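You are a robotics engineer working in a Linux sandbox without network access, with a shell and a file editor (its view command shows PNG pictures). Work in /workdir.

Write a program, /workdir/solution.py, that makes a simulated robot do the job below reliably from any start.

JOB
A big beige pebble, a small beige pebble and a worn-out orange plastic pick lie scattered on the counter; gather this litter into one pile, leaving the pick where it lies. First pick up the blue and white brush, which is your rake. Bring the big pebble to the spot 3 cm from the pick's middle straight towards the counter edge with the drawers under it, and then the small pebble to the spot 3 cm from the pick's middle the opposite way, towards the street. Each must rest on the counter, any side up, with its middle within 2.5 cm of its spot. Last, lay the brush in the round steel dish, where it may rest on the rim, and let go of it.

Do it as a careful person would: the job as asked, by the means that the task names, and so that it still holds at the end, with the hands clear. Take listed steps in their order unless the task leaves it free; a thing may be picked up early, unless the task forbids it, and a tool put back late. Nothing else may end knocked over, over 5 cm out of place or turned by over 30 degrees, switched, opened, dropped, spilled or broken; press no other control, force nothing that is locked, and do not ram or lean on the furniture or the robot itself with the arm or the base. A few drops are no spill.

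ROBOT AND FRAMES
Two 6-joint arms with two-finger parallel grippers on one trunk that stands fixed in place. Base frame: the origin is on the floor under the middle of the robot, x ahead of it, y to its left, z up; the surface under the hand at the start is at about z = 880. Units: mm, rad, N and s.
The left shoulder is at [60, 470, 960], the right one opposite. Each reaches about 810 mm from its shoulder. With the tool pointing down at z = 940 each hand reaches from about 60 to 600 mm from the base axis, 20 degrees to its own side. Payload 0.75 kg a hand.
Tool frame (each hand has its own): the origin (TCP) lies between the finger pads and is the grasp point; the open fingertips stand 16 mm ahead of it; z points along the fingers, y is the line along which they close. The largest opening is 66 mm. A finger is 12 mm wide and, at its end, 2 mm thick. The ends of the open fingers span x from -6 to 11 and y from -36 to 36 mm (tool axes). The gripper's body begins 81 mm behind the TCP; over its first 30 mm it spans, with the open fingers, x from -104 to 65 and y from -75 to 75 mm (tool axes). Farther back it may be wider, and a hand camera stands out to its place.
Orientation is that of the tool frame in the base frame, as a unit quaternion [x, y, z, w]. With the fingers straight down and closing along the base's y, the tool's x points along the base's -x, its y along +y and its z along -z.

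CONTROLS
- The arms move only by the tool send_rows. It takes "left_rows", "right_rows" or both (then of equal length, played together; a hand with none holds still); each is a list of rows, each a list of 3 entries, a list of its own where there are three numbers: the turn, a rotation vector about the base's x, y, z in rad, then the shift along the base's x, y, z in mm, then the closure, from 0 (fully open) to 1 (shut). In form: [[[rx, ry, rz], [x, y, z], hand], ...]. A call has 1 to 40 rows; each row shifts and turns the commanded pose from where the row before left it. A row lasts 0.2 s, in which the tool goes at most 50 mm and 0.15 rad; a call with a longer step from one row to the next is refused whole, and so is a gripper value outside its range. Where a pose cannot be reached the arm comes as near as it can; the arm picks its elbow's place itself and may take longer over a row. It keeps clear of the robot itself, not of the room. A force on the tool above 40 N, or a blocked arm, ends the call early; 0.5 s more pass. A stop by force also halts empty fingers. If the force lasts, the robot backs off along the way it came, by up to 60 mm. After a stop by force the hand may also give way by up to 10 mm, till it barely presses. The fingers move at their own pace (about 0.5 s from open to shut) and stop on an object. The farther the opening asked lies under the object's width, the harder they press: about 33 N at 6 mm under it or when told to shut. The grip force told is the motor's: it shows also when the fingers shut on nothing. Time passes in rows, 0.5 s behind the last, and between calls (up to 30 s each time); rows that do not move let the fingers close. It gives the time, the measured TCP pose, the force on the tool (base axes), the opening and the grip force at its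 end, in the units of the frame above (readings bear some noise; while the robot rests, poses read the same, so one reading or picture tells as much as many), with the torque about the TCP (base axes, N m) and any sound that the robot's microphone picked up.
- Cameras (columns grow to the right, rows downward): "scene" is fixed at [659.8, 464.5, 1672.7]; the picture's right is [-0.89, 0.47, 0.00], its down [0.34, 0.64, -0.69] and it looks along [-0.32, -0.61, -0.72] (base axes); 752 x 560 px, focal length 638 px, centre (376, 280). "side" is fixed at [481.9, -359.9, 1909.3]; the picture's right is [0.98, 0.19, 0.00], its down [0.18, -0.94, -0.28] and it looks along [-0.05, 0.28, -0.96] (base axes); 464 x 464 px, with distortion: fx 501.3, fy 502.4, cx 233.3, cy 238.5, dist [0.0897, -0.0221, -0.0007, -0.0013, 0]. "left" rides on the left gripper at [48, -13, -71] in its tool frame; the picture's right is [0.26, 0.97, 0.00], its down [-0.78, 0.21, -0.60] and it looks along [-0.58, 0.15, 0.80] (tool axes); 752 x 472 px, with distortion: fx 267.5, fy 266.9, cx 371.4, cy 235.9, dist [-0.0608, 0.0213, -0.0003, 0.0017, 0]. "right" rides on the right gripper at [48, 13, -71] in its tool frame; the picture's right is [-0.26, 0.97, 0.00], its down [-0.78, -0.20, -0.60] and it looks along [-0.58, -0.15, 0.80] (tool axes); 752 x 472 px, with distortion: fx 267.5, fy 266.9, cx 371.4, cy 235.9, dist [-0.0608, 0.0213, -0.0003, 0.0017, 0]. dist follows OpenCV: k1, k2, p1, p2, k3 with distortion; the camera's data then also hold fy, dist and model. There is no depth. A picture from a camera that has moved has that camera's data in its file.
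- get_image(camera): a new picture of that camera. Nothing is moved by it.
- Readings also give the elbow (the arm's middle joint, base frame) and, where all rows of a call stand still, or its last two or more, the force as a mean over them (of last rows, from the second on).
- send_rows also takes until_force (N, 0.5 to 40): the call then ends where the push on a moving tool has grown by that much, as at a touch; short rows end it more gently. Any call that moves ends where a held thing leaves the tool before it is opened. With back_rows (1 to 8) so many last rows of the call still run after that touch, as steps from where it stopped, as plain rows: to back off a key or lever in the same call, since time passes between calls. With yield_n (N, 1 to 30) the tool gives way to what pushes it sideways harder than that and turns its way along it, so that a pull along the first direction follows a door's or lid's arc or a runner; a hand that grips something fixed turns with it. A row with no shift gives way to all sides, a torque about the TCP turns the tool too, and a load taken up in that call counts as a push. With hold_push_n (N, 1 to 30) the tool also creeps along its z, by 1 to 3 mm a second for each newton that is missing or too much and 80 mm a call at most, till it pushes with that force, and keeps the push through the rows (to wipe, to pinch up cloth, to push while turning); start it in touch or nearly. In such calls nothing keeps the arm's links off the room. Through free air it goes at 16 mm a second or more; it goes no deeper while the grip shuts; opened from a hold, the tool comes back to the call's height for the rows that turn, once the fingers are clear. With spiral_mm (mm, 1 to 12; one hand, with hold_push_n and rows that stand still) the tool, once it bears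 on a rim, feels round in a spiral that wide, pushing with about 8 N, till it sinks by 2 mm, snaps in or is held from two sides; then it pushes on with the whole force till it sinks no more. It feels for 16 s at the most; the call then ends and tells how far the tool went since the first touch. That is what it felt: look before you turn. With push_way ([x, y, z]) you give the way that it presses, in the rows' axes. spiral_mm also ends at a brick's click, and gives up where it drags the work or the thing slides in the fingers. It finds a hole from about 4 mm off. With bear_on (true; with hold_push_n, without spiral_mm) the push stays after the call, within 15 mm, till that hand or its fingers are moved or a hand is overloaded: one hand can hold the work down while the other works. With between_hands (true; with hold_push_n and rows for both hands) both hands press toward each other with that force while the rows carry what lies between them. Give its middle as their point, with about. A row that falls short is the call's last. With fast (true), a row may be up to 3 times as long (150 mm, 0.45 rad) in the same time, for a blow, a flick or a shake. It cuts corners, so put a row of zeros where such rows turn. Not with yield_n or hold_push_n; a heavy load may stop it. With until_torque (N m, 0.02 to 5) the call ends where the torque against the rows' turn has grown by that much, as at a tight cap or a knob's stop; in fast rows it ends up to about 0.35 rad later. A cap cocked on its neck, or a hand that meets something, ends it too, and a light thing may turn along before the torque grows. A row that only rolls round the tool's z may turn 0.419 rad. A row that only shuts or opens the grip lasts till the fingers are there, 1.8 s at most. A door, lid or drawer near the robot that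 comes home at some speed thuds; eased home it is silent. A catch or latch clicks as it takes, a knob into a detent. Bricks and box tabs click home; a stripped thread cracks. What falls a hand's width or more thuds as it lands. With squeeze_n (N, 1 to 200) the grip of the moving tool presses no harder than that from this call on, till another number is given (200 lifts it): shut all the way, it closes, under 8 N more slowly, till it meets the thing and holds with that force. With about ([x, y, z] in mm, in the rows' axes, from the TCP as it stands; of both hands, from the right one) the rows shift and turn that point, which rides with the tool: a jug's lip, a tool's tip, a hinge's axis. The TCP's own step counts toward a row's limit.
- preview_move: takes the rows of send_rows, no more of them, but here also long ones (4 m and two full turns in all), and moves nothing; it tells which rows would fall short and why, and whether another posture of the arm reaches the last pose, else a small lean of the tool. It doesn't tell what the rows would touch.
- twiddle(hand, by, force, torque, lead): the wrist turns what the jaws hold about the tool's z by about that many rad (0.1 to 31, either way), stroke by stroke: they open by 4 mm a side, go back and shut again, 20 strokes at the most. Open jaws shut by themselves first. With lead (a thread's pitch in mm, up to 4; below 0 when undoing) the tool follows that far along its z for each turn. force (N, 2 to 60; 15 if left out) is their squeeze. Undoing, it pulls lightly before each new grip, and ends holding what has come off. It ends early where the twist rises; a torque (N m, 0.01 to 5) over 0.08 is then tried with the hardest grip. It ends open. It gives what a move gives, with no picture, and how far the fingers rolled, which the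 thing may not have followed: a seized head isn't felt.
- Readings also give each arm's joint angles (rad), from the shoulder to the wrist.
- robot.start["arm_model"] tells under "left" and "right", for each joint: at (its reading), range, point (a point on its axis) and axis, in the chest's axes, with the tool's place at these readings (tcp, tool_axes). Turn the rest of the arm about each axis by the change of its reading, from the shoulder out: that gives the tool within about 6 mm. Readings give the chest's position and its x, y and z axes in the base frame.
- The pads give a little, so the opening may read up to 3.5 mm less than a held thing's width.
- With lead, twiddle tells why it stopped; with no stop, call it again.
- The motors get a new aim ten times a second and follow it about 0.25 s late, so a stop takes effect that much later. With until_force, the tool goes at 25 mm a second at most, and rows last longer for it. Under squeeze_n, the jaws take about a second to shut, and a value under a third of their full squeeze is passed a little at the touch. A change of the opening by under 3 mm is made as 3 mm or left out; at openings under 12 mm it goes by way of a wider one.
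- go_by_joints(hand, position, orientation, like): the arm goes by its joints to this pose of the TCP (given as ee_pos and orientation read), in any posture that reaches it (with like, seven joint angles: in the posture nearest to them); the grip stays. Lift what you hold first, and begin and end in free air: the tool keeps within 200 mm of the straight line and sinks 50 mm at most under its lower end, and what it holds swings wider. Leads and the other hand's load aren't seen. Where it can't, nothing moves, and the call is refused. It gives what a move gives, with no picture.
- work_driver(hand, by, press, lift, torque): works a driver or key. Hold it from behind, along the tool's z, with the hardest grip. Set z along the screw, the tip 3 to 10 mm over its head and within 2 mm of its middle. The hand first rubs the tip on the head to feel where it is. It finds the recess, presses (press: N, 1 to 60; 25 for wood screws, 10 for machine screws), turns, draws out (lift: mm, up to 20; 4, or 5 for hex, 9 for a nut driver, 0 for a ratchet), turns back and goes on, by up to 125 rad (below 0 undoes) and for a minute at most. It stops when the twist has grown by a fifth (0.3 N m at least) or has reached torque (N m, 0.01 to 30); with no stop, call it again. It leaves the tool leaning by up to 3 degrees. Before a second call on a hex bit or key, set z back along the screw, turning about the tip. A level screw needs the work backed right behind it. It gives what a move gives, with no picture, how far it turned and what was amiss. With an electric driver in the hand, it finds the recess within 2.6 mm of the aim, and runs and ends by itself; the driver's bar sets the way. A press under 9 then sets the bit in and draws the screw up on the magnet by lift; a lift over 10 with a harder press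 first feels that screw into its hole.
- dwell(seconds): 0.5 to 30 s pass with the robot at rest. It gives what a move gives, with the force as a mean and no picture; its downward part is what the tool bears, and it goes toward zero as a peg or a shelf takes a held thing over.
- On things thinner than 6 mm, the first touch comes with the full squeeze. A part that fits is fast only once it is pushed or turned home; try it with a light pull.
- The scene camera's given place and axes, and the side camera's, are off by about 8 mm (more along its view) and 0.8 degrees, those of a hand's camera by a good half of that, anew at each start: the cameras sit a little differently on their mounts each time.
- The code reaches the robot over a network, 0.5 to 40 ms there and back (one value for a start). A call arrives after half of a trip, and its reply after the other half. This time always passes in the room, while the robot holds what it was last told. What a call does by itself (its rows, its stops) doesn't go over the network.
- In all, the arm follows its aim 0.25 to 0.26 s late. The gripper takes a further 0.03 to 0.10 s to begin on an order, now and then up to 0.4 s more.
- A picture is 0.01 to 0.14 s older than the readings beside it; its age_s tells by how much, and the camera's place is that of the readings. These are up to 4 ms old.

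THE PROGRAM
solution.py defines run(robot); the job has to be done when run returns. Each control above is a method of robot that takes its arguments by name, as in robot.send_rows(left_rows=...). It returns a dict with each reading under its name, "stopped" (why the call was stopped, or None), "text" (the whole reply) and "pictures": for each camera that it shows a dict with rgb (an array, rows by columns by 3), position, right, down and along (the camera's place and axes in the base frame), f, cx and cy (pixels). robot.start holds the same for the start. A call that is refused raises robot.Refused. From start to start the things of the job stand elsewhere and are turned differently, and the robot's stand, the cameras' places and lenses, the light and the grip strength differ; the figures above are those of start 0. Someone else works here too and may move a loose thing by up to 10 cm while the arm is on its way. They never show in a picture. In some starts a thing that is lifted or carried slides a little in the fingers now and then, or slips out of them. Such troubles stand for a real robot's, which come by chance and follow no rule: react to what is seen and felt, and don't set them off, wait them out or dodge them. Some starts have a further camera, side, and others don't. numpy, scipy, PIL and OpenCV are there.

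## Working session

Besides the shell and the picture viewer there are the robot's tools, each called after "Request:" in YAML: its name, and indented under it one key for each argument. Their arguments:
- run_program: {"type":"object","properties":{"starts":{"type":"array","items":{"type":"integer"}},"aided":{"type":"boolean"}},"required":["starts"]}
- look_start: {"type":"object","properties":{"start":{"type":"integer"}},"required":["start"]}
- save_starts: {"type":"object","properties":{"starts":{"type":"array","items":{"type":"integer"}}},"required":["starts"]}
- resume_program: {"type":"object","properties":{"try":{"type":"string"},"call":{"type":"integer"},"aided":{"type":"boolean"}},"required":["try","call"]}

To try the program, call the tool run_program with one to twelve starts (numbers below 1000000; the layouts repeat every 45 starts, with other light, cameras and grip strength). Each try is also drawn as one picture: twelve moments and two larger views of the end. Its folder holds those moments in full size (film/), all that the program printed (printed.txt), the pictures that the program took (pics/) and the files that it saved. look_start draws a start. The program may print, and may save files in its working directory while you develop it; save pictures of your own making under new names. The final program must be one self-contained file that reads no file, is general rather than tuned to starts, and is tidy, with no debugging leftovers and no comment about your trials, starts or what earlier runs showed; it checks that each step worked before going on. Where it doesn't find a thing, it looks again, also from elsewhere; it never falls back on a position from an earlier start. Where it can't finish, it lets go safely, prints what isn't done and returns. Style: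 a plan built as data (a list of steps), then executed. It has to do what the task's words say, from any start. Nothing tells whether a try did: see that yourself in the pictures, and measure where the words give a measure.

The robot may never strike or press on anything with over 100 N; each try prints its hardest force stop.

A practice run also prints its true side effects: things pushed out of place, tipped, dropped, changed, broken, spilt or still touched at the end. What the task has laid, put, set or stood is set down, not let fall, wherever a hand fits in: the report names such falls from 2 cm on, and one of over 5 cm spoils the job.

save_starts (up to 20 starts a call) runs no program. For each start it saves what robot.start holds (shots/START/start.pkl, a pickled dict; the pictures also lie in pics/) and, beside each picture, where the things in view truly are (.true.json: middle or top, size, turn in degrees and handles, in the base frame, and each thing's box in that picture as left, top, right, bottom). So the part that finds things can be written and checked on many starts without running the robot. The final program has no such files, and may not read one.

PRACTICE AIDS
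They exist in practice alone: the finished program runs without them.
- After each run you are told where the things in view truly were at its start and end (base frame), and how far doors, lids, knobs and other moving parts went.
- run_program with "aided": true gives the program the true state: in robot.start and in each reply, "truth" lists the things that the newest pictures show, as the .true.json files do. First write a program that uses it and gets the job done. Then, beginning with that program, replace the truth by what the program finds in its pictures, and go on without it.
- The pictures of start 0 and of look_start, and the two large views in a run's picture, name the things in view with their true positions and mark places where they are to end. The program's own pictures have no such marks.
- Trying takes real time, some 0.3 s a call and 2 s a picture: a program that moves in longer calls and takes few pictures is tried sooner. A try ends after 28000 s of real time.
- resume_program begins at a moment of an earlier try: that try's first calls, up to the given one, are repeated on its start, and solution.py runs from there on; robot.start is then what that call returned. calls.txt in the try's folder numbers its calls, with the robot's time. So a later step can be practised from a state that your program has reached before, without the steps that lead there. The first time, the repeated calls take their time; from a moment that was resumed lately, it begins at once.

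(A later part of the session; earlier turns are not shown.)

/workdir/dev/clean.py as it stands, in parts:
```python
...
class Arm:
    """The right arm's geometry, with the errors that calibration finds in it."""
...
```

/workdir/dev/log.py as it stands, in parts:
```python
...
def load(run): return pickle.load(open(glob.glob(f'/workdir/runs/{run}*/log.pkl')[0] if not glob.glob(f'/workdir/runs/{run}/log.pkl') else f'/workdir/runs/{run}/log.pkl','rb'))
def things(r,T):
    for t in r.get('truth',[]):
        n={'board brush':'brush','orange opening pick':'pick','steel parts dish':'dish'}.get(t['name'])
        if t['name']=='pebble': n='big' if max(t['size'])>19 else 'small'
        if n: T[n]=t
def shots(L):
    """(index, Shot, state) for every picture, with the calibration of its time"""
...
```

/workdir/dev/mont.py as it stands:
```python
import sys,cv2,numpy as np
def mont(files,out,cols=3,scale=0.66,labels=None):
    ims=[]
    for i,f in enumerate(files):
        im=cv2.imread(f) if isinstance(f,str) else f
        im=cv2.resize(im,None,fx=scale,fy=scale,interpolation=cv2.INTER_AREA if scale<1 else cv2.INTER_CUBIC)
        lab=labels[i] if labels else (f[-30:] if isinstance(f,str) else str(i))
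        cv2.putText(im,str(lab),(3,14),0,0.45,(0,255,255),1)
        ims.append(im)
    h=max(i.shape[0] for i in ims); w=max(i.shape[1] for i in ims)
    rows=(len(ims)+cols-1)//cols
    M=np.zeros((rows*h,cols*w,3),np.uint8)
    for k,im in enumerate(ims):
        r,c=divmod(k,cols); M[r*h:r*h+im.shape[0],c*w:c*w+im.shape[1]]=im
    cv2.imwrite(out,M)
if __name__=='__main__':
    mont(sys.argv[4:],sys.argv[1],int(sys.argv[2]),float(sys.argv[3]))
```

```bash
cd /workdir; cat src/d_plan.py; cat dev/t14.py dev/log.py dev/rec.py dev/tail.py
```

```text
# ------------------------------------------------------------------------------ planning

class Grip:
    """How the brush sits in the fingers: it may slide along them and tip between the pads."""

    def __init__(self, mount, tool, brush_middle):
        """Begin with the brush still on the counter, the middle of its blue grip at a known place."""
        pads, heading = tool[0] + tool[1] @ PAD, unit(-tool[1][:2, 0])
        self.mount, self.height = mount, pads[2] - TOP
        self.lean, self.roll = np.arctan2(-tool[1][2, 0], -tool[1][2, 2]), np.arcsin(tool[1][2, 1])
        self.at = BLUE_ENDS[:, 0].mean() + (pads[:2] - brush_middle) @ heading
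        self.span = np.ptp(BLUE_ENDS[:, 0])
        self.confirmed, self.blind_looks = False, 0

    @property
    def pose(self):
        """The brush's pose in the tool frame."""
        return posed(aimed(0.0, 0.0, self.lean).T, [self.at, 0.0, self.height], PAD)

    def rays(self, shot, leeway):
        near, far = carried(self.pose, BLUE_ENDS)
        return (see_blue_end(shot, self.mount, near, np.arange(-0.12, 0.15, 0.001)),
                see_blue_end(shot, self.mount, far, np.arange(1.5 * leeway, -leeway, -0.001)))

    def crossing(self, ray, end, lean):
        """How far ahead of the pads a ray meets the height of a blue end, at this lean to the tool."""
        axes = aimed(0.0, 0.0, lean)
        camera, ray = axes @ (self.mount[0] - PAD), axes @ ray
        return camera[..., 0] + ray[..., 0] * (BLUE_ENDS[end, 2] - self.height - camera[..., 2]) / ray[..., 2]

    def confirm(self, shot):
        """Note whether the blue grip shows between the fingers, where, and how long it looks."""
        near = self.rays(shot, 0.03)[0]
        if near is None:
            return
        self.confirmed = True
        self.at = BLUE_ENDS[0, 0] - self.crossing(near, 0, self.lean)
        far = self.rays(shot, 0.03)[1]
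        if far is not None:
            span = self.crossing(far, 1, self.lean) - self.crossing(near, 0, self.lean)
            self.span = np.clip(span, self.span - 4, self.span + 4)

    def update(self, shot):
        """Take over the lean and place at which the blue grip in a shot has its known length."""
        near, far = self.rays(shot, 0.075)
        self.blind_looks += 1
        if near is not None and far is not None:
            leans = np.arctan2(far[2], -far[0]) - np.linspace(1.0, 0.05, 200)
            spans = self.crossing(far, 1, leans) - self.crossing(near, 0, leans)
            self.lean = np.interp(self.span, spans, leans)
            self.at = BLUE_ENDS[0, 0] - self.crossing(near, 0, self.lean)
            self.blind_looks = 0

    def tool_for(self, brush_pose):
        return compose(brush_pose, inverse(self.pose))


class Planner:
    """Knows where things are and chooses views, ways, grasps and strokes that keep clear of them."""

    # The hand as balls (x, y, z, radius) in the tool frame, the fingertips first.
    HAND = np.array([[2, 14, 6, 11], [2, -14, 6, 11], [0, 24, -30, 18], [0, -24, -30, 18],
                     [0, 38, -62, 24], [0, -38, -62, 24], [0, 55, -98, 26], [0, -55, -98, 26],
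                     [0, 0, -110, 45], [-82, 0, -102, 30], [50, 13, -82, 27], [0, 0, -190, 48]], float)
    BRUSH = np.array([[along, 0, 6, 6] for along in np.linspace(6, BRUSH_LENGTH - 6, 16)])
    WORK_DEPTH = 335.0       # behind this, the counter is crowded with tall things
    WALL = -650.0            # a wall may stand this near on the right

    def __init__(self, arm):
        self.arm = arm
        self.edge = (220.0, 0.0)    # its x at y = 0 and its slope; a guess until it has been seen
        self.headroom = 110.0       # kept over the counter until the arm is calibrated
        self.places = {}
        self.grip = None
        self.stops = []             # joint angles at which the arm has met resistance

    def depth(self, points):
        """How far points are behind the counter's edge."""
        return points[..., 0] - self.edge[0] - self.edge[1] * points[..., 1]

    def inwards(self):
        return unit(np.array([1.0, -self.edge[1]]))

    def spot(self, name):
        return self.places["pick"] + SPOT[name] * self.inwards()

    # -- keeping clear

    def obstacles(self, but):
        """Rows of (least depth, least y, most depth, most y, rounding, height)."""
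        far, back = 2000.0, self.WORK_DEPTH
        lane = self.places["dish"][1] if "dish" in self.places else -far
        rows = [(back, lane + 82, far, far, 0, 230),                            # bottles
                (back - 35, lane + 160, far, far, 0, 14),                       # cable
                (back - 75, lane + 310, far, far, 0, 14),                       # phone parts
                (back - 25, -far, far, lane - 82, 0, 98),                       # heater
                (back - 45, -far, far, max(lane - 260, -480), 0, 240),          # spray bottle
                (back + 190, -far, far, far, 0, far),                           # shelves
                (-far, -far, far, self.WALL, 0, far)]
        for name in RADIUS:
            if name in self.places and name not in but:
                middle = self.depth(self.places[name]), self.places[name][1]
                rows.append((*middle, *middle, RADIUS[name], HEIGHT[name]))
        return np.array(rows)

    def gaps(self, points, radii, but=()):
        """How far balls are from the nearest obstacle; a gap above one counts double."""
        boxes = self.obstacles(but)
        flat = np.stack([self.depth(points), points[..., 1]], -1)[..., None, :]
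        beside = norm(flat - np.clip(flat, boxes[:, :2], boxes[:, 2:4])) - boxes[:, 4] - radii[..., None]
        above = 2 * ((points[..., 2] - radii)[..., None] - TOP - boxes[:, 5])
        return np.maximum(beside, above).min(-1)

    def is_open(self, xy):
        """Whether a place is on the open part of the counter."""
        return (-10 < self.depth(xy) < self.WORK_DEPTH + 30 and xy[1] < 340
                and self.gaps(at_height(xy, TOP + 20), np.zeros(()), but=RADIUS) > 0)

    def clearance(self, poses, but=(), working=False):
        """The least gap around the hand and what it holds. At work, brush and fingertips may touch down."""
        balls, low = self.HAND, np.arange(len(self.HAND)) < 2
        if self.grip and "brush" not in but:
            balls = np.r_[balls, np.c_[carried(self.grip.pose, self.BRUSH[:, :3]), self.BRUSH[:, 3]]]
            low = np.r_[low, np.ones(len(self.BRUSH), bool)]
        points, radii = carried(poses, balls[:, :3]), balls[:, 3]
        over = 2 * (points[..., 2] - radii - TOP - self.headroom) + np.where(low & working, 100, 0)
        return np.minimum(self.gaps(points, radii, but), over).min(-1)

    def elbow_room(self, q):
        return self.arm.elbow(q)[..., 1] - self.WALL - 95

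    def near_stops(self, q):
        return sum(likeness(q, stop, 0.5) for stop in self.stops) + np.zeros(q.shape[:-1])

    def strain(self, poses):
        """The cost of a stretched or cramped arm; endless beyond its reach."""
        q = self.arm.joints(poses)
        slack = np.minimum(self.arm.slack(q), self.elbow_room(q) / 200)
        cost = 0.6 * shortfall(slack, 0.15) + 1.5 * shortfall(q[..., 2] - 0.5, 0.5) + 2 * self.near_stops(q)
        return np.where(slack < 0, np.inf, cost)

    def effort(self, q, poses):
        return np.abs(self.arm.joints(poses) - q) @ [0.5, 0.3, 0.3, 0.15, 0.15, 0.15]

    def overhang(self, poses):
        """How likely (0 to 1) the brush would fall off the counter if it slipped out of the fingers."""
        middle = carried(compose(poses, self.grip.pose), np.array([[88.0, 0, 0]]))[..., 0, :]
        return np.clip(1 - (self.depth(middle) - 0.25 * (middle[..., 2] - TOP)) / 50, 0, 1)

    def way_between(self, q, goal):
        """Joint angles, row by row, that lead to the goal in the lowest arch that is clear."""
        part = np.linspace(0, 1, 41)
        size, shoulder_share = grid(np.arange(0, 0.8, 0.05), (1.0, 0.4, -0.2))
        arches = size[:, None] * ([0, 0, -1.0, 0, 1.0, 0] + np.outer(shoulder_share, [0, -1.0, 1.0, 0, 0, 0]))
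        paths = q + np.outer(part, goal - q) + np.sin(np.pi * part[:, None]) ** 0.7 * arches[:, None]
        paths = np.clip(paths, self.arm.limits[:, 0] + 0.02, self.arm.limits[:, 1] - 0.02)
        gaps = self.clearance(self.arm.pose(paths))
        wanted = np.minimum(np.minimum(gaps[0, 0] + 150 * part, gaps[0, -1] + 150 * (1 - part)) - 4, 44)
        faults = (wanted - gaps, -3 * self.elbow_room(paths), 100 * (0.5 - paths[..., 2]))
        path = paths[sum(np.maximum(fault, 0).max(1) for fault in faults).round().argmin()]
        place, axes = self.arm.pose(path)
        turned = Rotation.from_matrix(axes[1:] @ axes[:-1].mT).magnitude()
        rows = np.r_[0, np.cumsum(np.maximum(norm(np.diff(place, axis=0)) / 28, turned / 0.11) + 1e-6)]
        marks = np.linspace(0, rows[-1], int(rows[-1]) + 2)[1:]
        return np.stack([np.interp(marks, rows, joint) for joint in path.T], -1)

    # -- views

    def in_sight(self, poses, points):
        """Whether points on the counter show clear of the fingers and of the brush's tail."""
        camera = self.arm.camera(poses)
        rays = points - camera[0][..., None, :]
        local = rays @ camera[1]
        x, y, z = np.moveaxis(local, -1, 0)
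        framed = (np.abs(x) < 1.15 * z) & (y > -0.78 * z) & (rays[..., 2] < -0.5 * norm(rays))
        return framed & above_fingers(local) & ~(behind_brush(local) & (self.grip is not None))

    def view_of(self, q, target, also=(), unlike=(), ranges=(170, 220, 290, 370)):
        """A pose from which the camera sees a place well, others too if it can, unlike earlier views."""
        heading, roll, lean, distance, side = grid(np.arange(-3.0, 3.2, 0.25), (-0.25, 0, 0.25),
                                                   (-0.1, 0.1, 0.3, 0.5, 0.7), ranges, (0, 1))
        across = np.array([-0.62, 0.42] if self.grip else [-0.2, 0.1])[side]
        axes = aimed(heading, roll, lean)
        rays = unit(np.c_[across, np.full((len(side), 2), [-0.42, 1.0])]) @ self.arm.mount[1].T
        poses = posed(axes, self.arm.mount[0] + distance[:, None] * rays, at_height(target, TOP))
        steep = -apply(axes, rays)[:, 2]
        cost = (4 * self.strain(poses) + self.effort(q, poses) + distance / 250 + 2.5 * (1 - steep)
                + 20 * shortfall(steep - 0.45, 0.15) + 50 * shortfall(self.clearance(poses), 40))
        if len(also):
            cost -= 0.5 * self.in_sight(poses, at_height(also, TOP)).sum(-1)
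        for earlier in unlike:
            cost += 2.5 * likeness(self.arm.joints(poses), earlier, 1.2)
        if self.grip:
            cost += 4 * self.overhang(poses) + (poses[0][:, 2] - TOP) / 200
        return self.best(poses, cost, "no view of the counter is within reach")

    @staticmethod
    def best(poses, cost, otherwise, most=25):
        if not cost.min() < most:
            raise Trouble(otherwise)
        return one_of(poses, cost.argmin())

    # -- taking and laying the brush

    def wanted_lean(self):
        """How far the fingers should lean towards the brush's head; a far dish needs more."""
        return np.interp(self.places["dish"][0], (620, 680), LEANS)

    def grasp(self, middle, heading):
        """The tool pose that takes the brush by its blue grip, with the fingertips on the counter."""
        upright, askew, roll, at = grid(np.arange(0, 0.9, 0.05), (0, -0.12, 0.12),
                                        (0, -0.15, 0.15, -0.3, 0.3), GRIP_AT + np.array([0, -8, 12, 24]))
        places = middle + np.outer(at - BLUE_ENDS[:, 0].mean(), way(heading))
        tips = at_height(places, TOP + 7 * np.abs(roll))
        poses = posed(aimed(heading + askew, roll, self.wanted_lean() - upright), FINGERTIP, tips)
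        cost = 3 * upright + 4 * np.abs(askew) + 25 * np.abs(roll) + np.abs(at - GRIP_AT) / 15
        for height in (0, 60):
            cost += self.strain(raised(poses, height))
            cost += 12 * shortfall(self.clearance(raised(poses, height), working=True), 20)
        return self.best(poses, cost, "the brush lies where it cannot be taken", 45)

    def resting_place(self, q):
        """The tool pose that lays the brush on a free part of the counter, to take it anew."""
        depth, y, heading = grid((90, 130, 170), np.arange(-400, 100, 40), np.arange(-3.0, 3.2, 0.3))
        places = at_height(np.c_[self.edge[0] + depth, y], TOP + 2)
        brush = posed(sloped(heading, 0.0, 0.01), [80.0, 0, 0], places)
        poses = self.grip.tool_for(brush)
        pads = brush[0] + apply(brush[1], [GRIP_AT, 0, 5])
        again = posed(aimed(heading, 0.0, self.wanted_lean()), PAD, pads)
        cost = self.effort(q, poses) + 20 * shortfall(self.clearance(poses, working=True), 45)
        for height in (0, 60):
            cost += self.strain(raised(poses, height)) + self.strain(raised(again, height))
            cost += 20 * shortfall(self.clearance(raised(again, height), ["brush"], working=True), 45)
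        return self.best(poses, cost, "there is no room to lay the brush down")

    def dish_place(self):
        """The tool pose that lays the brush's head in the dish and its handle on the rim."""
        heading, slope, reach = grid(np.arange(-1.6, 2.0, 0.08), (0.29, 0.24, 0.19, 0.14), (56, 50, 44))
        on_rim = BRUSH_LENGTH - (DISH_RADIUS + reach) / np.cos(slope)
        rim = at_height(self.places["dish"] - DISH_RADIUS * way(heading), TOP + DISH_HEIGHT + 1.5)
        poses = self.grip.tool_for(posed(sloped(heading, 0.0, slope), on_rim[:, None] * [1, 0, 0], rim))
        cost = 8 * (0.29 - slope) + (56 - reach) / 12
        for height in (0, 55):
            cost += self.strain(raised(poses, height))
            cost += 8 * shortfall(self.clearance(raised(poses, height), ["dish"], working=True), 30)
        return self.best(poses, cost, "the dish is out of reach", 15)

    # -- raking

    def rake_poses(self, places, axes):
        """Tool poses that hold the brush with these axes, its head just over the counter at places."""
        corners = np.array([[BRUSH_LENGTH - 4 - RAKE_AT, side, 0.0] for side in (-4, 4)])
        height = TOP + 1.2 - (corners @ axes.mT)[..., 2].min(-1)
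        return self.grip.tool_for(posed(axes, [RAKE_AT, 0, 0], at_height(places, height)))

    def stroke(self, name, start, end):
        """The best stroke between two places: its cost, the brush's axes, its head's first and last place."""
        length, direction = norm(end - start), unit(end - start)
        side, skew, roll, slope = grid((-1, 1), (0, -0.25, 0.25), (0, -0.2, 0.2, -0.4, 0.4),
                                       (0.08, 0.14, 0.21))
        axes = sloped(bearing(direction) + side * np.pi / 2 + skew, roll, slope)
        normal = way(bearing(direction) + skew)
        first, last = start - (RADIUS[name] + 16) * normal, end - (RADIUS[name] + 5) * normal
        part = np.linspace(0, 1, 3 + int(length / 15))
        poses = self.rake_poses(first + part[:, None, None] * (last - first), axes)
        cost = (2.5 * (np.abs(roll) + np.abs(skew) + self.overhang(poses).mean(0)) + 5 * (slope - 0.08)
                + np.maximum(self.strain(poses), self.strain(raised(poses, 25))).max(0)
                + 15 * shortfall(self.clearance(poses, [name], working=True).min(0), 12))
        track = at_height(start + part[1:, None] * (end - start), TOP + RADIUS[name])
        room = np.minimum(self.gaps(track, np.full(len(track), RADIUS[name]), [name]), self.depth(track) - 10)
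        risk = 8 * shortfall(room - 0.1 * length * part[1:], 8).max()
        best = cost.argmin()
        return 1 + length / 150 + risk + cost[best], axes[best], first[best], last[best]

    def next_stroke(self, name):
        """The first stroke of the cheapest chain of strokes that brings a pebble to its spot."""
        start, goal = self.places[name], self.spot(name) + np.sign(SPOT[name]) * 5 * self.inwards()
        goal = goal + self.inwards() * np.clip(22 - self.depth(goal), 0, 6)
        distance, angle = grid((25, 50, 90, 140, 190, 250, 310, 380), np.arange(24) * np.pi / 12)
        around = np.r_[goal + distance[:, None] * way(bearing(start - goal) + angle),
                       start + 40 * way(angle[:24:2])]
        depths = self.depth(around)
        nodes = np.r_[[start, goal], around[(depths > 22) & (depths < self.WORK_DEPTH - 40)]]
        lengths = norm(nodes[:, None] - nodes)
        costs = np.where((lengths < 112) & (lengths > 1), 1 + lengths / 150, np.inf)
        strokes = {}
        while True:
            total, onward = dijkstra(costs.T, indices=1, return_predecessors=True)
            if not total[0] < 120:
                raise Trouble(f"no stroke brings the {name} pebble nearer to its spot")
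            chain = [(0, onward[0])]
            while chain[-1][1] != 1:
                chain.append((chain[-1][1], onward[chain[-1][1]]))
            if all(step in strokes for step in chain):
                return strokes[chain[0]][1:] + (nodes[onward[0]],)
            for a, b in chain:
                if (a, b) not in strokes:
                    strokes[a, b] = self.stroke(name, nodes[a], nodes[b])
                    costs[a, b] = strokes[a, b][0]
exec(open('dev/log.py').read().split("if __name__")[0])
L=load(sys.argv[1]); a,b=int(sys.argv[2]),int(sys.argv[3])
ims=[];labs=[]
for i,s,st in shots(L):
    if not a<=i<=b: continue
    S=see_things(s)
    print(i,' '.join('%s%s %d,%d'%(x.kind,'' if x.whole else '?',*x.xy)+(' h%.0f'%np.degrees(x.heading) if x.kind=='brush' else '') for x in S))
    ims.append(s.rgb[...,::-1]); labs.append(i)
mont(ims[:16],'view/a.png',4,0.5,labs)
import sys,pickle,glob; sys.path.insert(0,'/workdir/dev')
exec(open('/workdir/dev/clean.py').read())
from mont import mont
np.set_printoptions(suppress=True,precision=1,linewidth=220)
def load(run): return pickle.load(open(glob.glob(f'/workdir/runs/{run}*/log.pkl')[0] if not glob.glob(f'/workdir/runs/{run}/log.pkl') else f'/workdir/runs/{run}/log.pkl','rb'))
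def things(r,T):
    for t in r.get('truth',[]):
        n={'board brush':'brush','orange opening pick':'pick','steel parts dish':'dish'}.get(t['name'])
        if t['name']=='pebble': n='big' if max(t['size'])>19 else 'small'
        if n: T[n]=t
def shots(L):
    """(index, Shot, state) for every picture, with the calibration of its time"""
    arm=Arm(L[0][2]); out=[]
    for i,(n,k,r) in enumerate(L):
        if n=='get_image':
            st=next((kk for nn,kk,_ in L[i:] if 'errors' in kk),None)
            p=dict(r['pictures']['right']); p['rgb']=cv2.imdecode(p['png'],1)
            if st: arm.set_errors(st['errors'])
            s=Shot(p,arm); s.mount=arm.mount; out.append((i,s,st))
    return out
def timeline(L,a=0,b=10**9,verbose=True):
    T={}; clock=0; last=''; arm=Arm(L[0][2]); w=0
    for i,(n,k,r) in enumerate(L):
        things(r,T); clock=r.get('clock',clock); w=r.get('right_width',w)
        tr=' '.join('%s %d,%d'%(m,*T[m]['centre'][:2]) for m in('big','small','pick') if m in T)
        br=T.get('brush'); br='br %d,%d,%d y%d t%d foot%d'%(*br['centre'],br['yaw'],br['tilt'],br['foot_top_z'][0]-880) if br else ''
        if not a<=i<=b: last=tr; continue
        o=None
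        if 'errors' in k: arm.set_errors(k['errors'])
        g=k.get('grip'); gs='grip %.1f %.1f'%(np.degrees(g[0]),g[1]) if g else ''
        if n=='send_rows' and (r['stopped'] or verbose>1): o='rows %d close %.2f w %.1f F %s %s'%(len(k.get('right_rows',[])),k.get('right_rows',[[0,0,0]])[0][2],w,r['right_wrist_force'],r['stopped'])
        if n=='mark:look' and verbose: o='look z%.0f w%.1f %s %s'%(arm.pose(k['q'])[0][2],w,gs,br)
        if n=='mark:go' and verbose>1: o='go z%.1f err %s %s'%(k['target'][0][2],arm.pose(k['q'])[0]-k['target'][0],br)
        if n in('mark:find','mark:survey','mark:find_dish'): o=n[5:]+' '+' '.join('%s %d,%d'%(m,*p) for m,p in k['places'].items())+(' edge %.0f %.3f'%k['edge'] if 'survey' in n else '')
        if n=='mark:next_stroke': o='STROKE %s %s->%s h%.0f r%.0f s%.0f'%(k['name'],k['start'],k['end'],np.degrees(bearing(k['axes'][:,0])),np.degrees(np.arcsin(k['axes'][2,1])),np.degrees(-np.arcsin(k['axes'][2,0])))
        if n=='mark:lay_down': o='laid '+br
        if o: print('%3d %3.0fs %s'%(i,clock,o),('   TRUE '+tr) if tr!=last else ''); last=tr
if __name__=='__main__':
    timeline(load(sys.argv[1]),*map(int,sys.argv[2:]))


class Rec:
    def __init__(s,robot): s._r=robot; s.start=robot.start; s.Refused=robot.Refused; s.LOG=[('start',{},robot.start)]
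    def __getattr__(s,name):
        f=getattr(s._r,name)
        def g(**k):
            r=f(**k); c={a:b for a,b in r.items() if a not in('text','pictures')}
            c['pictures']={n:{a:b for a,b in p.items() if a!='rgb'} for n,p in r.get('pictures',{}).items()}
            for n,p in r.get('pictures',{}).items(): c['pictures'][n]['png']=cv2.imencode('.png',p['rgb'])[1]
            if r.get('stopped'): c['text']=r['text']
            s.LOG.append((name,k,c)); return r
        return g
    def mark(s,tag,**k): s.LOG.append(('mark:'+tag,k,{}))
    def save(s):
        import pickle; pickle.dump(s.LOG,open('log.pkl','wb'))


_run=run
def _wrap(cls,name,show):
    f=getattr(cls,name)
    def g(self,*a,**k):
        r=f(self,*a,**k); REC.mark(name,**show(self,r,*a,**k)); return r
    setattr(cls,name,g)
def _state(j):
    g=j.planner.grip
    return dict(places={k:v.copy() for k,v in j.places.items()},errors=j.arm.errors.copy(),edge=j.planner.edge,grip=(g.lean,g.at,g.height,g.span) if g else None,heading=j.brush_heading,blind=g.blind_looks if g else 0,q=j.hand.q.copy())
_wrap(Job,'look',lambda j,r:_state(j))
_wrap(Job,'find',lambda j,r,*n:dict(_state(j),names=n))
_wrap(Job,'find_dish',lambda j,r:_state(j))
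_wrap(Job,'survey',lambda j,r:_state(j))
_wrap(Job,'go',lambda j,r,pose,step:dict(_state(j),target=pose))
_wrap(Job,'sweep',lambda j,r,axes,first,last:dict(_state(j),axes=axes,first=first,last=last))
_wrap(Job,'lay_down',lambda j,r,*a:_state(j))
_wrap(Planner,'next_stroke',lambda p,r,name:dict(name=name,start=p.places[name].copy(),end=r[3],axes=r[0]))
def run(robot):
    global REC
    REC=Rec(robot)
    try: _run(REC)
    finally: REC.save()
```

```bash
cd /workdir; python3 dev/t14.py 020_start240 0 90 2>&1 | head -60; python3 - <<'E'
exec(open('dev/log.py').read().split("if __name__")[0])
L=load('020_start240')
T={}
for n,k,r in L[:20]: things(r,T)
for k,v in T.items(): print(k,v['centre'],v['size'],v.get('yaw'))
for i,(n,k,r) in enumerate(L):
    if r.get('stopped'): print(i,r['text'][:900])
E
```

```text
3 
6 pebble 439,0 brush 315,-210 h92
9 brush 338,-218 h93
12 pebble 391,101 pebble 507,25
15 brush? 771,60 h-145
18 pebble 451,0
21 pebble 440,-7 brush 308,-222 h87
24 brush? 281,-225 h93
27 pebble? 456,15 brush 317,-192 h89
30 pick 387,-75 pebble 457,33 pebble? 718,269
33 pick 392,-73 brush? 329,-170 h267 brush? 722,-34 h102
36 
39 
42 brush 319,-184 h88
46 pebble 455,23 brush 309,-188 h89
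49 pebble? 454,21 brush 307,-191 h88
52 pebble 453,20 brush 755,-298 h170
55 pebble 454,21
58 pebble 456,19
61 pebble 457,19
64 pebble 455,19
67 pebble 455,21 brush 310,-190 h89
70 pebble? 452,20 brush 306,-193 h88
73 
76 pebble 456,22
79 
83 
86 pick? 378,-89
89 pebble? 451,17
brush [310.0, -161.0, 888.0] [190.0, 15.0, 17.0] 87.0
big [458.0, 17.0, 885.0] [21.0, 16.0, 11.0] 155.0
small [372.0, 100.0, 884.0] [17.0, 13.0, 9.0] -96.0
dish [640.0, -145.0, 901.0] [150.0, 146.0, 42.0] -90.0
pick [378.0, -95.0, 880.0] [23.0, 24.0, 1.0] -90.0
182 clock: 300.7
left_ee_pos: [199.9, 519.9, 1106.9]
left_orientation: [0.001, 1.0, -0.005, -0.001]
left_wrist_force: [-0.9, -0.4, 0.0]
left_moment: [0.05, 0.0, -0.01]
left_width: 65.9
left_gripper_force: 0.1
left_joint angles: [-0.354, -0.675, 0.0, 1.991, 0.009, 1.831, -0.354]
left_elbow: [-72.0, 420.9, 1230.9]
right_ee_pos: [340.1, 64.8, 964.3]
right_orientation: [0.517, 0.844, 0.126, 0.064]
right_wrist_force: [-1.4, -3.5, -0.3]
right_moment: [-0.12, -0.03, 0.0]
right_width: 46.1
right_gripper_force: 0.0
right_joint angles: [1.14, 0.806, 0.0, 0.658, -0.155, 1.438, 2.239]
right_elbow: [168.0, -236.0, 1125.0]
right joints allow a turn about the tool's z of: [0.698, -5.236]
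chest position: [0.0, 0.1, 960.0]
chest axes: [[1.0, 0.0, 0.0], [0.0, 1.0, 0.0], [0.0, 0.0, 1.0]]
stops so far: 1, the hardest at 40 N
stopped in row 4 (right hand): the force on the tool passed its limit at 40 N (the read
185 clock: 304.0
left_ee_pos: [199.9, 519.9, 1106.9]
left_orientation: [0.001, 1.0, -0.005, -0.001]
left_wrist_force: [0.0, -0.3, -0.3]
left_moment: [0.02, 0.0, -0.02]
left_width: 65.9
left_gripper_force: 0.2
left_joint angles: [-0.354, -0.675, 0.0, 1.991, 0.009, 1.831, -0.354]
left_elbow: [-72.0, 420.9, 1230.9]
right_ee_pos: [341.1, 56.9, 968.7]
right_orientation: [0.526, 0.843, 0.103, 0.052]
right_wrist_force: [-15.0, -31.5, -9.4]
right_moment: [0.2, -0.02, 0.05]
right_width: 46.1
right_gripper_force: 0.0
right_joint angles: [1.122, 0.833, 0.0, 0.588, -0.126, 1.527, 2.231]
right_elbow: [173.0, -233.8, 1117.8]
right joints allow a turn about the tool's z of: [0.698, -5.236]
chest position: [0.0, 0.1, 960.0]
chest axes: [[1.0, 0.0, 0.0], [0.0, 1.0, 0.0], [0.0, 0.0, 1.0]]
stops so far: 2, the hardest at 40 N
stopped in row 4 (right hand): the force on the tool passed its limit at 40 N (the re
```

View /workdir/view/a.png

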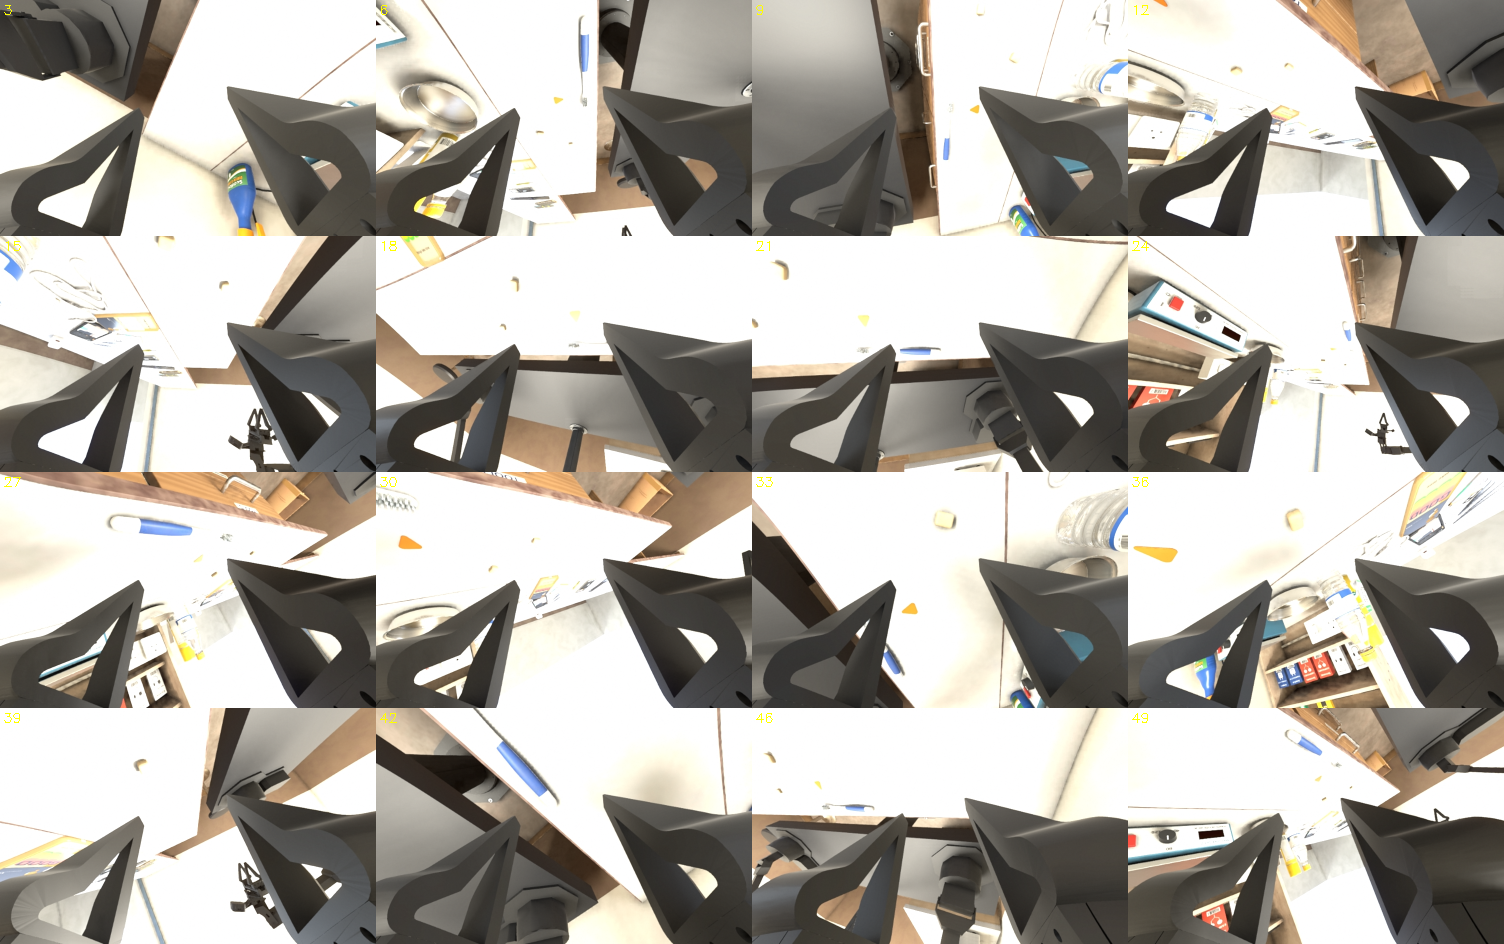

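```bash
cd /workdir; ls runs/020_start240 runs/020_start240/film; python3 - <<'E'
exec(open('dev/log.py').read().split("if __name__")[0])
L=load('020_start240')
for i,(n,k,r) in enumerate(L):
    if r.get('stopped'): print(i,r['text'][-500:])
for i,s,st in shots(L):
    print(i, st['edge'] if st else None, np.round(st['errors']/Arm.ERROR_SIZE,1) if st else None) if i in (3,27,46,49,80,100,120,140,160,179) or i>170 else 0
E
```

```text
runs/020_start240:
calls.txt
film
film.png
log.pkl
pics
printed.txt
solution.py

runs/020_start240/film:
00_0s.png
01_18s.png
02_37s.png
03_56s.png
04_83s.png
05_103s.png
06_127s.png
07_154s.png
08_192s.png
09_232s.png
10_282s.png
11_326s.png
182 dth: 46.1
right_gripper_force: 0.0
right_joint angles: [1.14, 0.806, 0.0, 0.658, -0.155, 1.438, 2.239]
right_elbow: [168.0, -236.0, 1125.0]
right joints allow a turn about the tool's z of: [0.698, -5.236]
chest position: [0.0, 0.1, 960.0]
chest axes: [[1.0, 0.0, 0.0], [0.0, 1.0, 0.0], [0.0, 0.0, 1.0]]
stops so far: 1, the hardest at 40 N
stopped in row 4 (right hand): the force on the tool passed its limit at 40 N (the readings are from after the stop); the commanded pose is now the measured one
185 th: 46.1
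right_gripper_force: 0.0
right_joint angles: [1.122, 0.833, 0.0, 0.588, -0.126, 1.527, 2.231]
right_elbow: [173.0, -233.8, 1117.8]
right joints allow a turn about the tool's z of: [0.698, -5.236]
chest position: [0.0, 0.1, 960.0]
chest axes: [[1.0, 0.0, 0.0], [0.0, 1.0, 0.0], [0.0, 0.0, 1.0]]
stops so far: 2, the hardest at 40 N
stopped in row 4 (right hand): the force on the tool passed its limit at 40 N (the readings are from after the stop); the commanded pose is now the measured one
3 (220.0, 0.0) [0. 0. 0. 0. 0. 0. 0. 0. 0. 0. 0. 0. 0. 0.]
27 (np.float64(286.698286806417), np.float64(-0.0371548944928201)) [ 2.2 -2.   0.4 -0.7  1.9 -1.5  0.1 -1.   0.2 -1.   0.3  0.9  0.1  0.3]
46 (np.float64(277.3506520131573), np.float64(-0.015412119013349511)) [-0.3  0.3  0.7 -0.4  2.6 -0.4 -1.7 -0.7  1.   0.4  0.4  0.6  0.8 -0.4]
49 (np.float64(277.3506520131573), np.float64(-0.015412119013349511)) [-0.3  0.3  0.7 -0.4  2.6 -0.4 -1.7 -0.7  1.   0.4  0.4  0.6  0.8 -0.4]
120 (np.float64(279.4423117753716), np.float64(-0.010969822838841245)) [ 0.   0.4  0.7 -0.4  2.8  0.5 -1.8 -0.6  0.8  0.   0.4  0.7  0.7 -0.1]
160 (np.float64(279.4283097141705), np.float64(-0.01054007741854249)) [-0.   0.4  0.7 -0.4  2.8  0.5 -2.1 -0.7  0.8  0.1  0.4  0.7  0.7 -0. ]
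173 (np.float64(279.4856209256922), np.float64(-0.010410177375777072)) [-0.   0.4  0.7 -0.4  2.8  0.5 -2.1 -0.7  0.7 -0.   0.4  0.7  0.6 -0. ]
176 (np.float64(279.4856209256922), np.float64(-0.010410177375777072)) [-0.   0.4  0.7 -0.4  2.8  0.5 -2.1 -0.7  0.7 -0.   0.4  0.7  0.6 -0. ]
180 (np.float64(279.4856209256922), np.float64(-0.010410177375777072)) [-0.   0.4  0.7 -0.4  2.8  0.5 -2.1 -0.7  0.7 -0.   0.4  0.7  0.6 -0. ]
189 (np.float64(279.4856209256922), np.float64(-0.010410177375777072)) [-0.   0.4  0.7 -0.4  2.8  0.5 -2.1 -0.7  0.7 -0.   0.4  0.7  0.6 -0. ]
192 (np.float64(279.4856209256922), np.float64(-0.010410177375777072)) [-0.   0.4  0.7 -0.4  2.8  0.5 -2.1 -0.7  0.7 -0.   0.4  0.7  0.6 -0. ]
195 (np.float64(279.4856209256922), np.float64(-0.010410177375777072)) [-0.   0.4  0.7 -0.4  2.8  0.5 -2.1 -0.7  0.7 -0.   0.4  0.7  0.6 -0. ]
198 (np.float64(279.4856209256922), np.float64(-0.010410177375777072)) [-0.   0.4  0.7 -0.4  2.8  0.5 -2.1 -0.7  0.7 -0.   0.4  0.7  0.6 -0. ]
```

View /workdir/runs/020_start240/film.png

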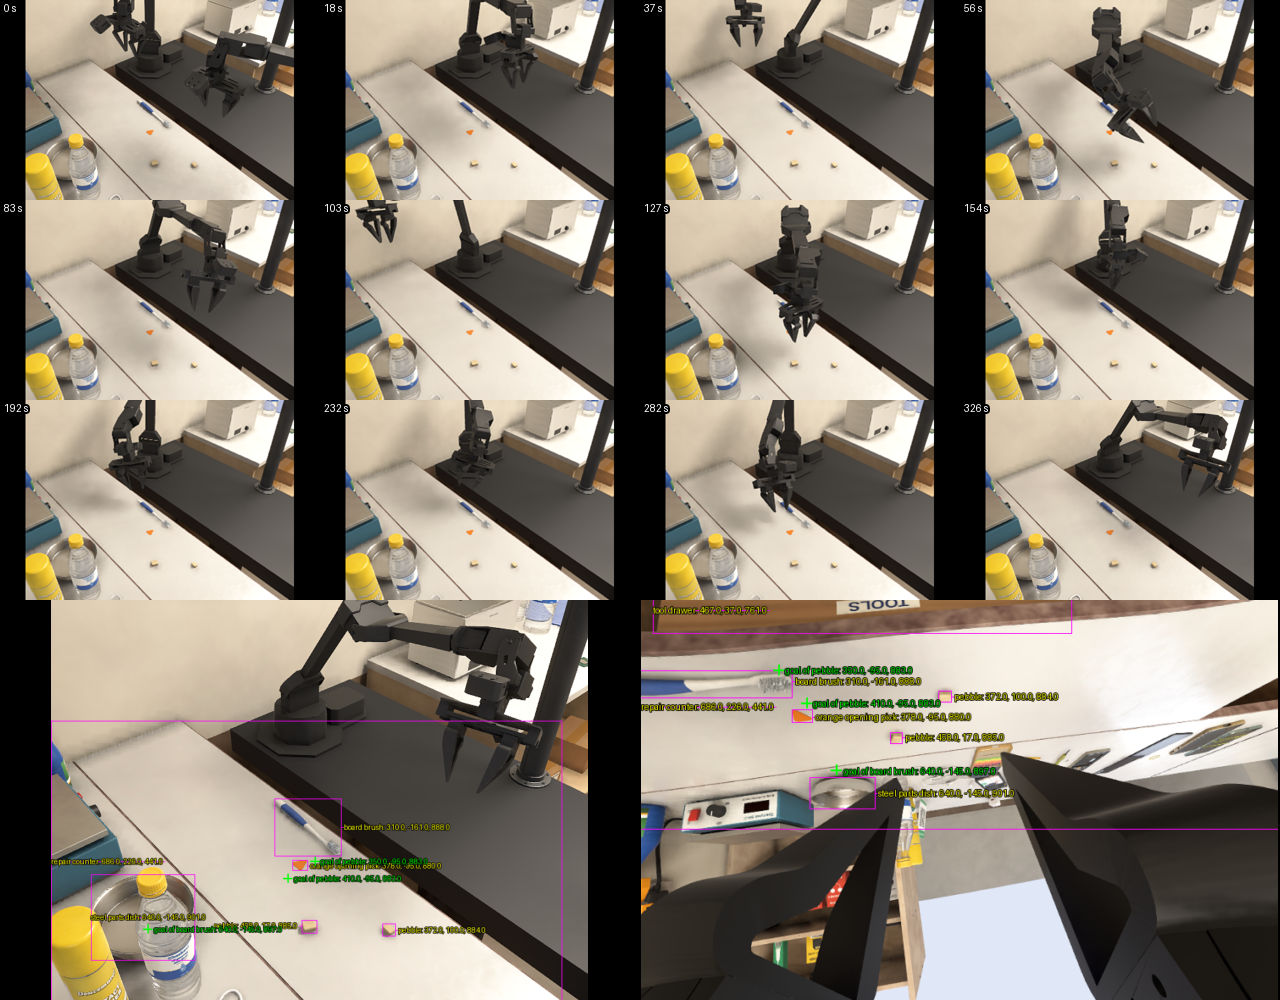

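```bash
cd /workdir; python3 - <<'E'
exec(open('dev/log.py').read().split("if __name__")[0])
L=load('020_start240')
np.set_printoptions(precision=2)
for i in range(172,200):
    n,k,r=L[i]
    if n=='send_rows':
        print(i,len(k['right_rows']),r['right_ee_pos'],r['right_joint angles'],r['right_wrist_force'],r['stopped'])
        if r['stopped']: print(np.array([[*a,*b] for a,b,c in k['right_rows']]))
E
python3 dev/t14.py 020_start240 170 200
```

```text
172 40 [371.4, -146.2, 954.4] [0.646, 0.056, 0.0, 2.03, 0.716, 0.569, -1.588] [4.0, 0.3, 7.2] None
175 25 [244.1, 34.6, 968.6] [1.328, 0.716, 0.0, 0.813, -0.295, 1.648, -2.812] [-7.1, -29.4, -7.2] None
178 40 [315.1, 63.2, 964.8] [1.183, 0.805, 0.0, 0.654, -0.173, 1.508, 1.255] [-13.3, -31.8, -7.8] None
179 10 [335.5, 68.4, 964.9] [1.147, 0.831, 0.0, 0.611, -0.15, 1.473, 2.297] [-0.7, -3.3, 1.9] None
182 17 [340.1, 64.8, 964.3] [1.14, 0.806, 0.0, 0.658, -0.155, 1.438, 2.239] [-1.4, -3.5, -0.3] stopped in row 4 (right hand): the force on the tool passed its limit at 40 N (the readings are from after the stop); the commanded pose is now the measured one
[[ 0.02 -0.02  0.   -0.71 -3.75 21.86]
 [-0.01 -0.04  0.1   8.57 -1.56 -0.13]
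 [-0.01 -0.04  0.1   8.19 -2.04 -0.15]
 [-0.01 -0.05  0.1   7.79 -2.49 -0.17]
 [-0.01 -0.05  0.1   7.37 -2.92 -0.19]
 [-0.01 -0.05  0.09  6.93 -3.33 -0.22]
 [-0.02 -0.05  0.09  6.48 -3.72 -0.24]
 [-0.02 -0.05  0.09  6.02 -4.08 -0.27]
 [-0.02 -0.05  0.09  5.54 -4.43 -0.3 ]
 [-0.02 -0.06  0.09  5.05 -4.76 -0.33]
 [-0.02 -0.06  0.09  4.56 -5.06 -0.36]
 [-0.03 -0.06  0.09  4.05 -5.35 -0.39]
 [-0.03 -0.06  0.08  3.54 -5.62 -0.43]
 [-0.03 -0.06  0.08  3.02 -5.88 -0.46]
 [-0.03 -0.06  0.08  2.5  -6.12 -0.5 ]
 [-0.03 -0.06  0.08  1.96 -6.35 -0.53]
 [-0.03 -0.06  0.08  1.43 -6.56 -0.56]]
183 2 [333.1, 71.8, 947.1] [1.152, 0.876, 0.0, 0.581, -0.145, 1.485, 2.297] [-13.8, -33.1, -7.1] None
184 3 [332.6, 71.3, 957.0] [1.152, 0.88, 0.0, 0.541, -0.145, 1.518, 2.297] [-15.4, -34.2, -8.2] None
185 31 [341.1, 56.9, 968.7] [1.122, 0.833, 0.0, 0.588, -0.126, 1.527, 2.231] [-15.0, -31.5, -9.4] stopped in row 4 (right hand): the force on the tool passed its limit at 40 N (the readings are from after the stop); the commanded pose is now the measured one
[[  0.03  -0.01  -0.     1.07  -4.15  22.11]
 [ -0.02   0.     0.04  17.93 -18.46   9.62]
 [ -0.02   0.     0.04  16.77 -19.55   9.48]
 [ -0.01   0.01   0.04  15.53 -20.58   9.33]
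 [ -0.01   0.01   0.05  14.2  -21.55   9.16]
 [ -0.01   0.01   0.05  12.8  -22.45   8.97]
 [ -0.01   0.01   0.05  11.32 -23.27   8.77]
 [ -0.01   0.     0.05   9.76 -24.02   8.55]
 [ -0.     0.     0.05   8.12 -24.68   8.31]
 [ -0.     0.     0.05   6.39 -25.23   8.04]
 [ -0.     0.     0.05   4.59 -25.69   7.75]
 [  0.     0.     0.05   2.71 -26.02   7.43]
 [  0.    -0.     0.06   0.75 -26.26   7.09]
 [  0.01  -0.     0.06  -1.29 -26.35   6.71]
 [  0.01  -0.     0.06  -3.41 -26.24   6.27]
 [  0.01  -0.01   0.06  -5.6  -25.95   5.77]
 [  0.01  -0.01   0.06  -7.84 -25.43   5.21]
 [  0.01  -0.02   0.06 -10.19 -24.82   4.6 ]
 [  0.01  -0.02   0.07 -12.55 -23.82   3.86]
 [  0.02  -0.03   0.07 -14.92 -22.5    3.01]
 [  0.02  -0.03   0.07 -17.38 -20.93   2.01]
 [  0.02  -0.04   0.08 -19.72 -18.84   0.8 ]
 [  0.02  -0.05   0.08 -21.94 -16.26  -0.67]
 [  0.01  -0.06   0.08 -23.43 -12.87  -2.42]
 [  0.01  -0.07   0.08 -22.42  -8.45  -4.08]
 [  0.    -0.07   0.08 -20.67  -4.58  -5.56]
 [ -0.01  -0.08   0.07 -18.5   -1.37  -6.9 ]
 [ -0.01  -0.08   0.07 -16.06   1.17  -8.09]
 [ -0.02  -0.08   0.06 -13.45   3.07  -9.13]
 [ -0.03  -0.08   0.06 -10.83   4.37 -10.04]
 [ -0.04  -0.08   0.05  -8.35   5.23 -10.76]]
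186 2 [332.0, 74.5, 935.2] [1.155, 0.922, 0.0, 0.529, -0.148, 1.511, 2.299] [-13.6, -30.3, -4.9] None
187 3 [332.5, 75.5, 950.7] [1.157, 0.97, 0.0, 0.382, -0.154, 1.611, 2.288] [-8.6, -21.2, -3.8] None
188 32 [208.0, -455.1, 1070.8] [-0.817, -0.92, 0.0, 2.347, 0.639, 1.707, -1.557] [7.5, -4.0, 6.2] None
191 18 [445.5, -378.2, 1069.3] [-0.003, 0.4, 0.0, 1.138, 0.553, 2.046, -2.176] [-20.5, -0.5, -6.9] None
194 18 [270.4, -163.8, 1062.1] [1.127, -0.351, 0.0, 2.091, -0.435, 0.782, 0.147] [7.1, 12.5, 4.8] None
197 11 [205.2, 74.6, 1066.2] [1.541, 0.611, 0.0, 0.815, -0.707, 1.525, 1.175] [-0.5, -28.5, -10.6] None
170 brush 310,-192 h87
173 pebble? 455,21
176 pick 379,-88
180 pick 379,-88 brush 307,-195 h267
189 pebble? 836,-385 brush 306,-192 h87 brush 589,-566 h86
192 pebble? 457,20 brush 311,-191 h88
195 pebble 454,18
198 pick 377,-88 pebble 451,22 pebble? 712,240
```

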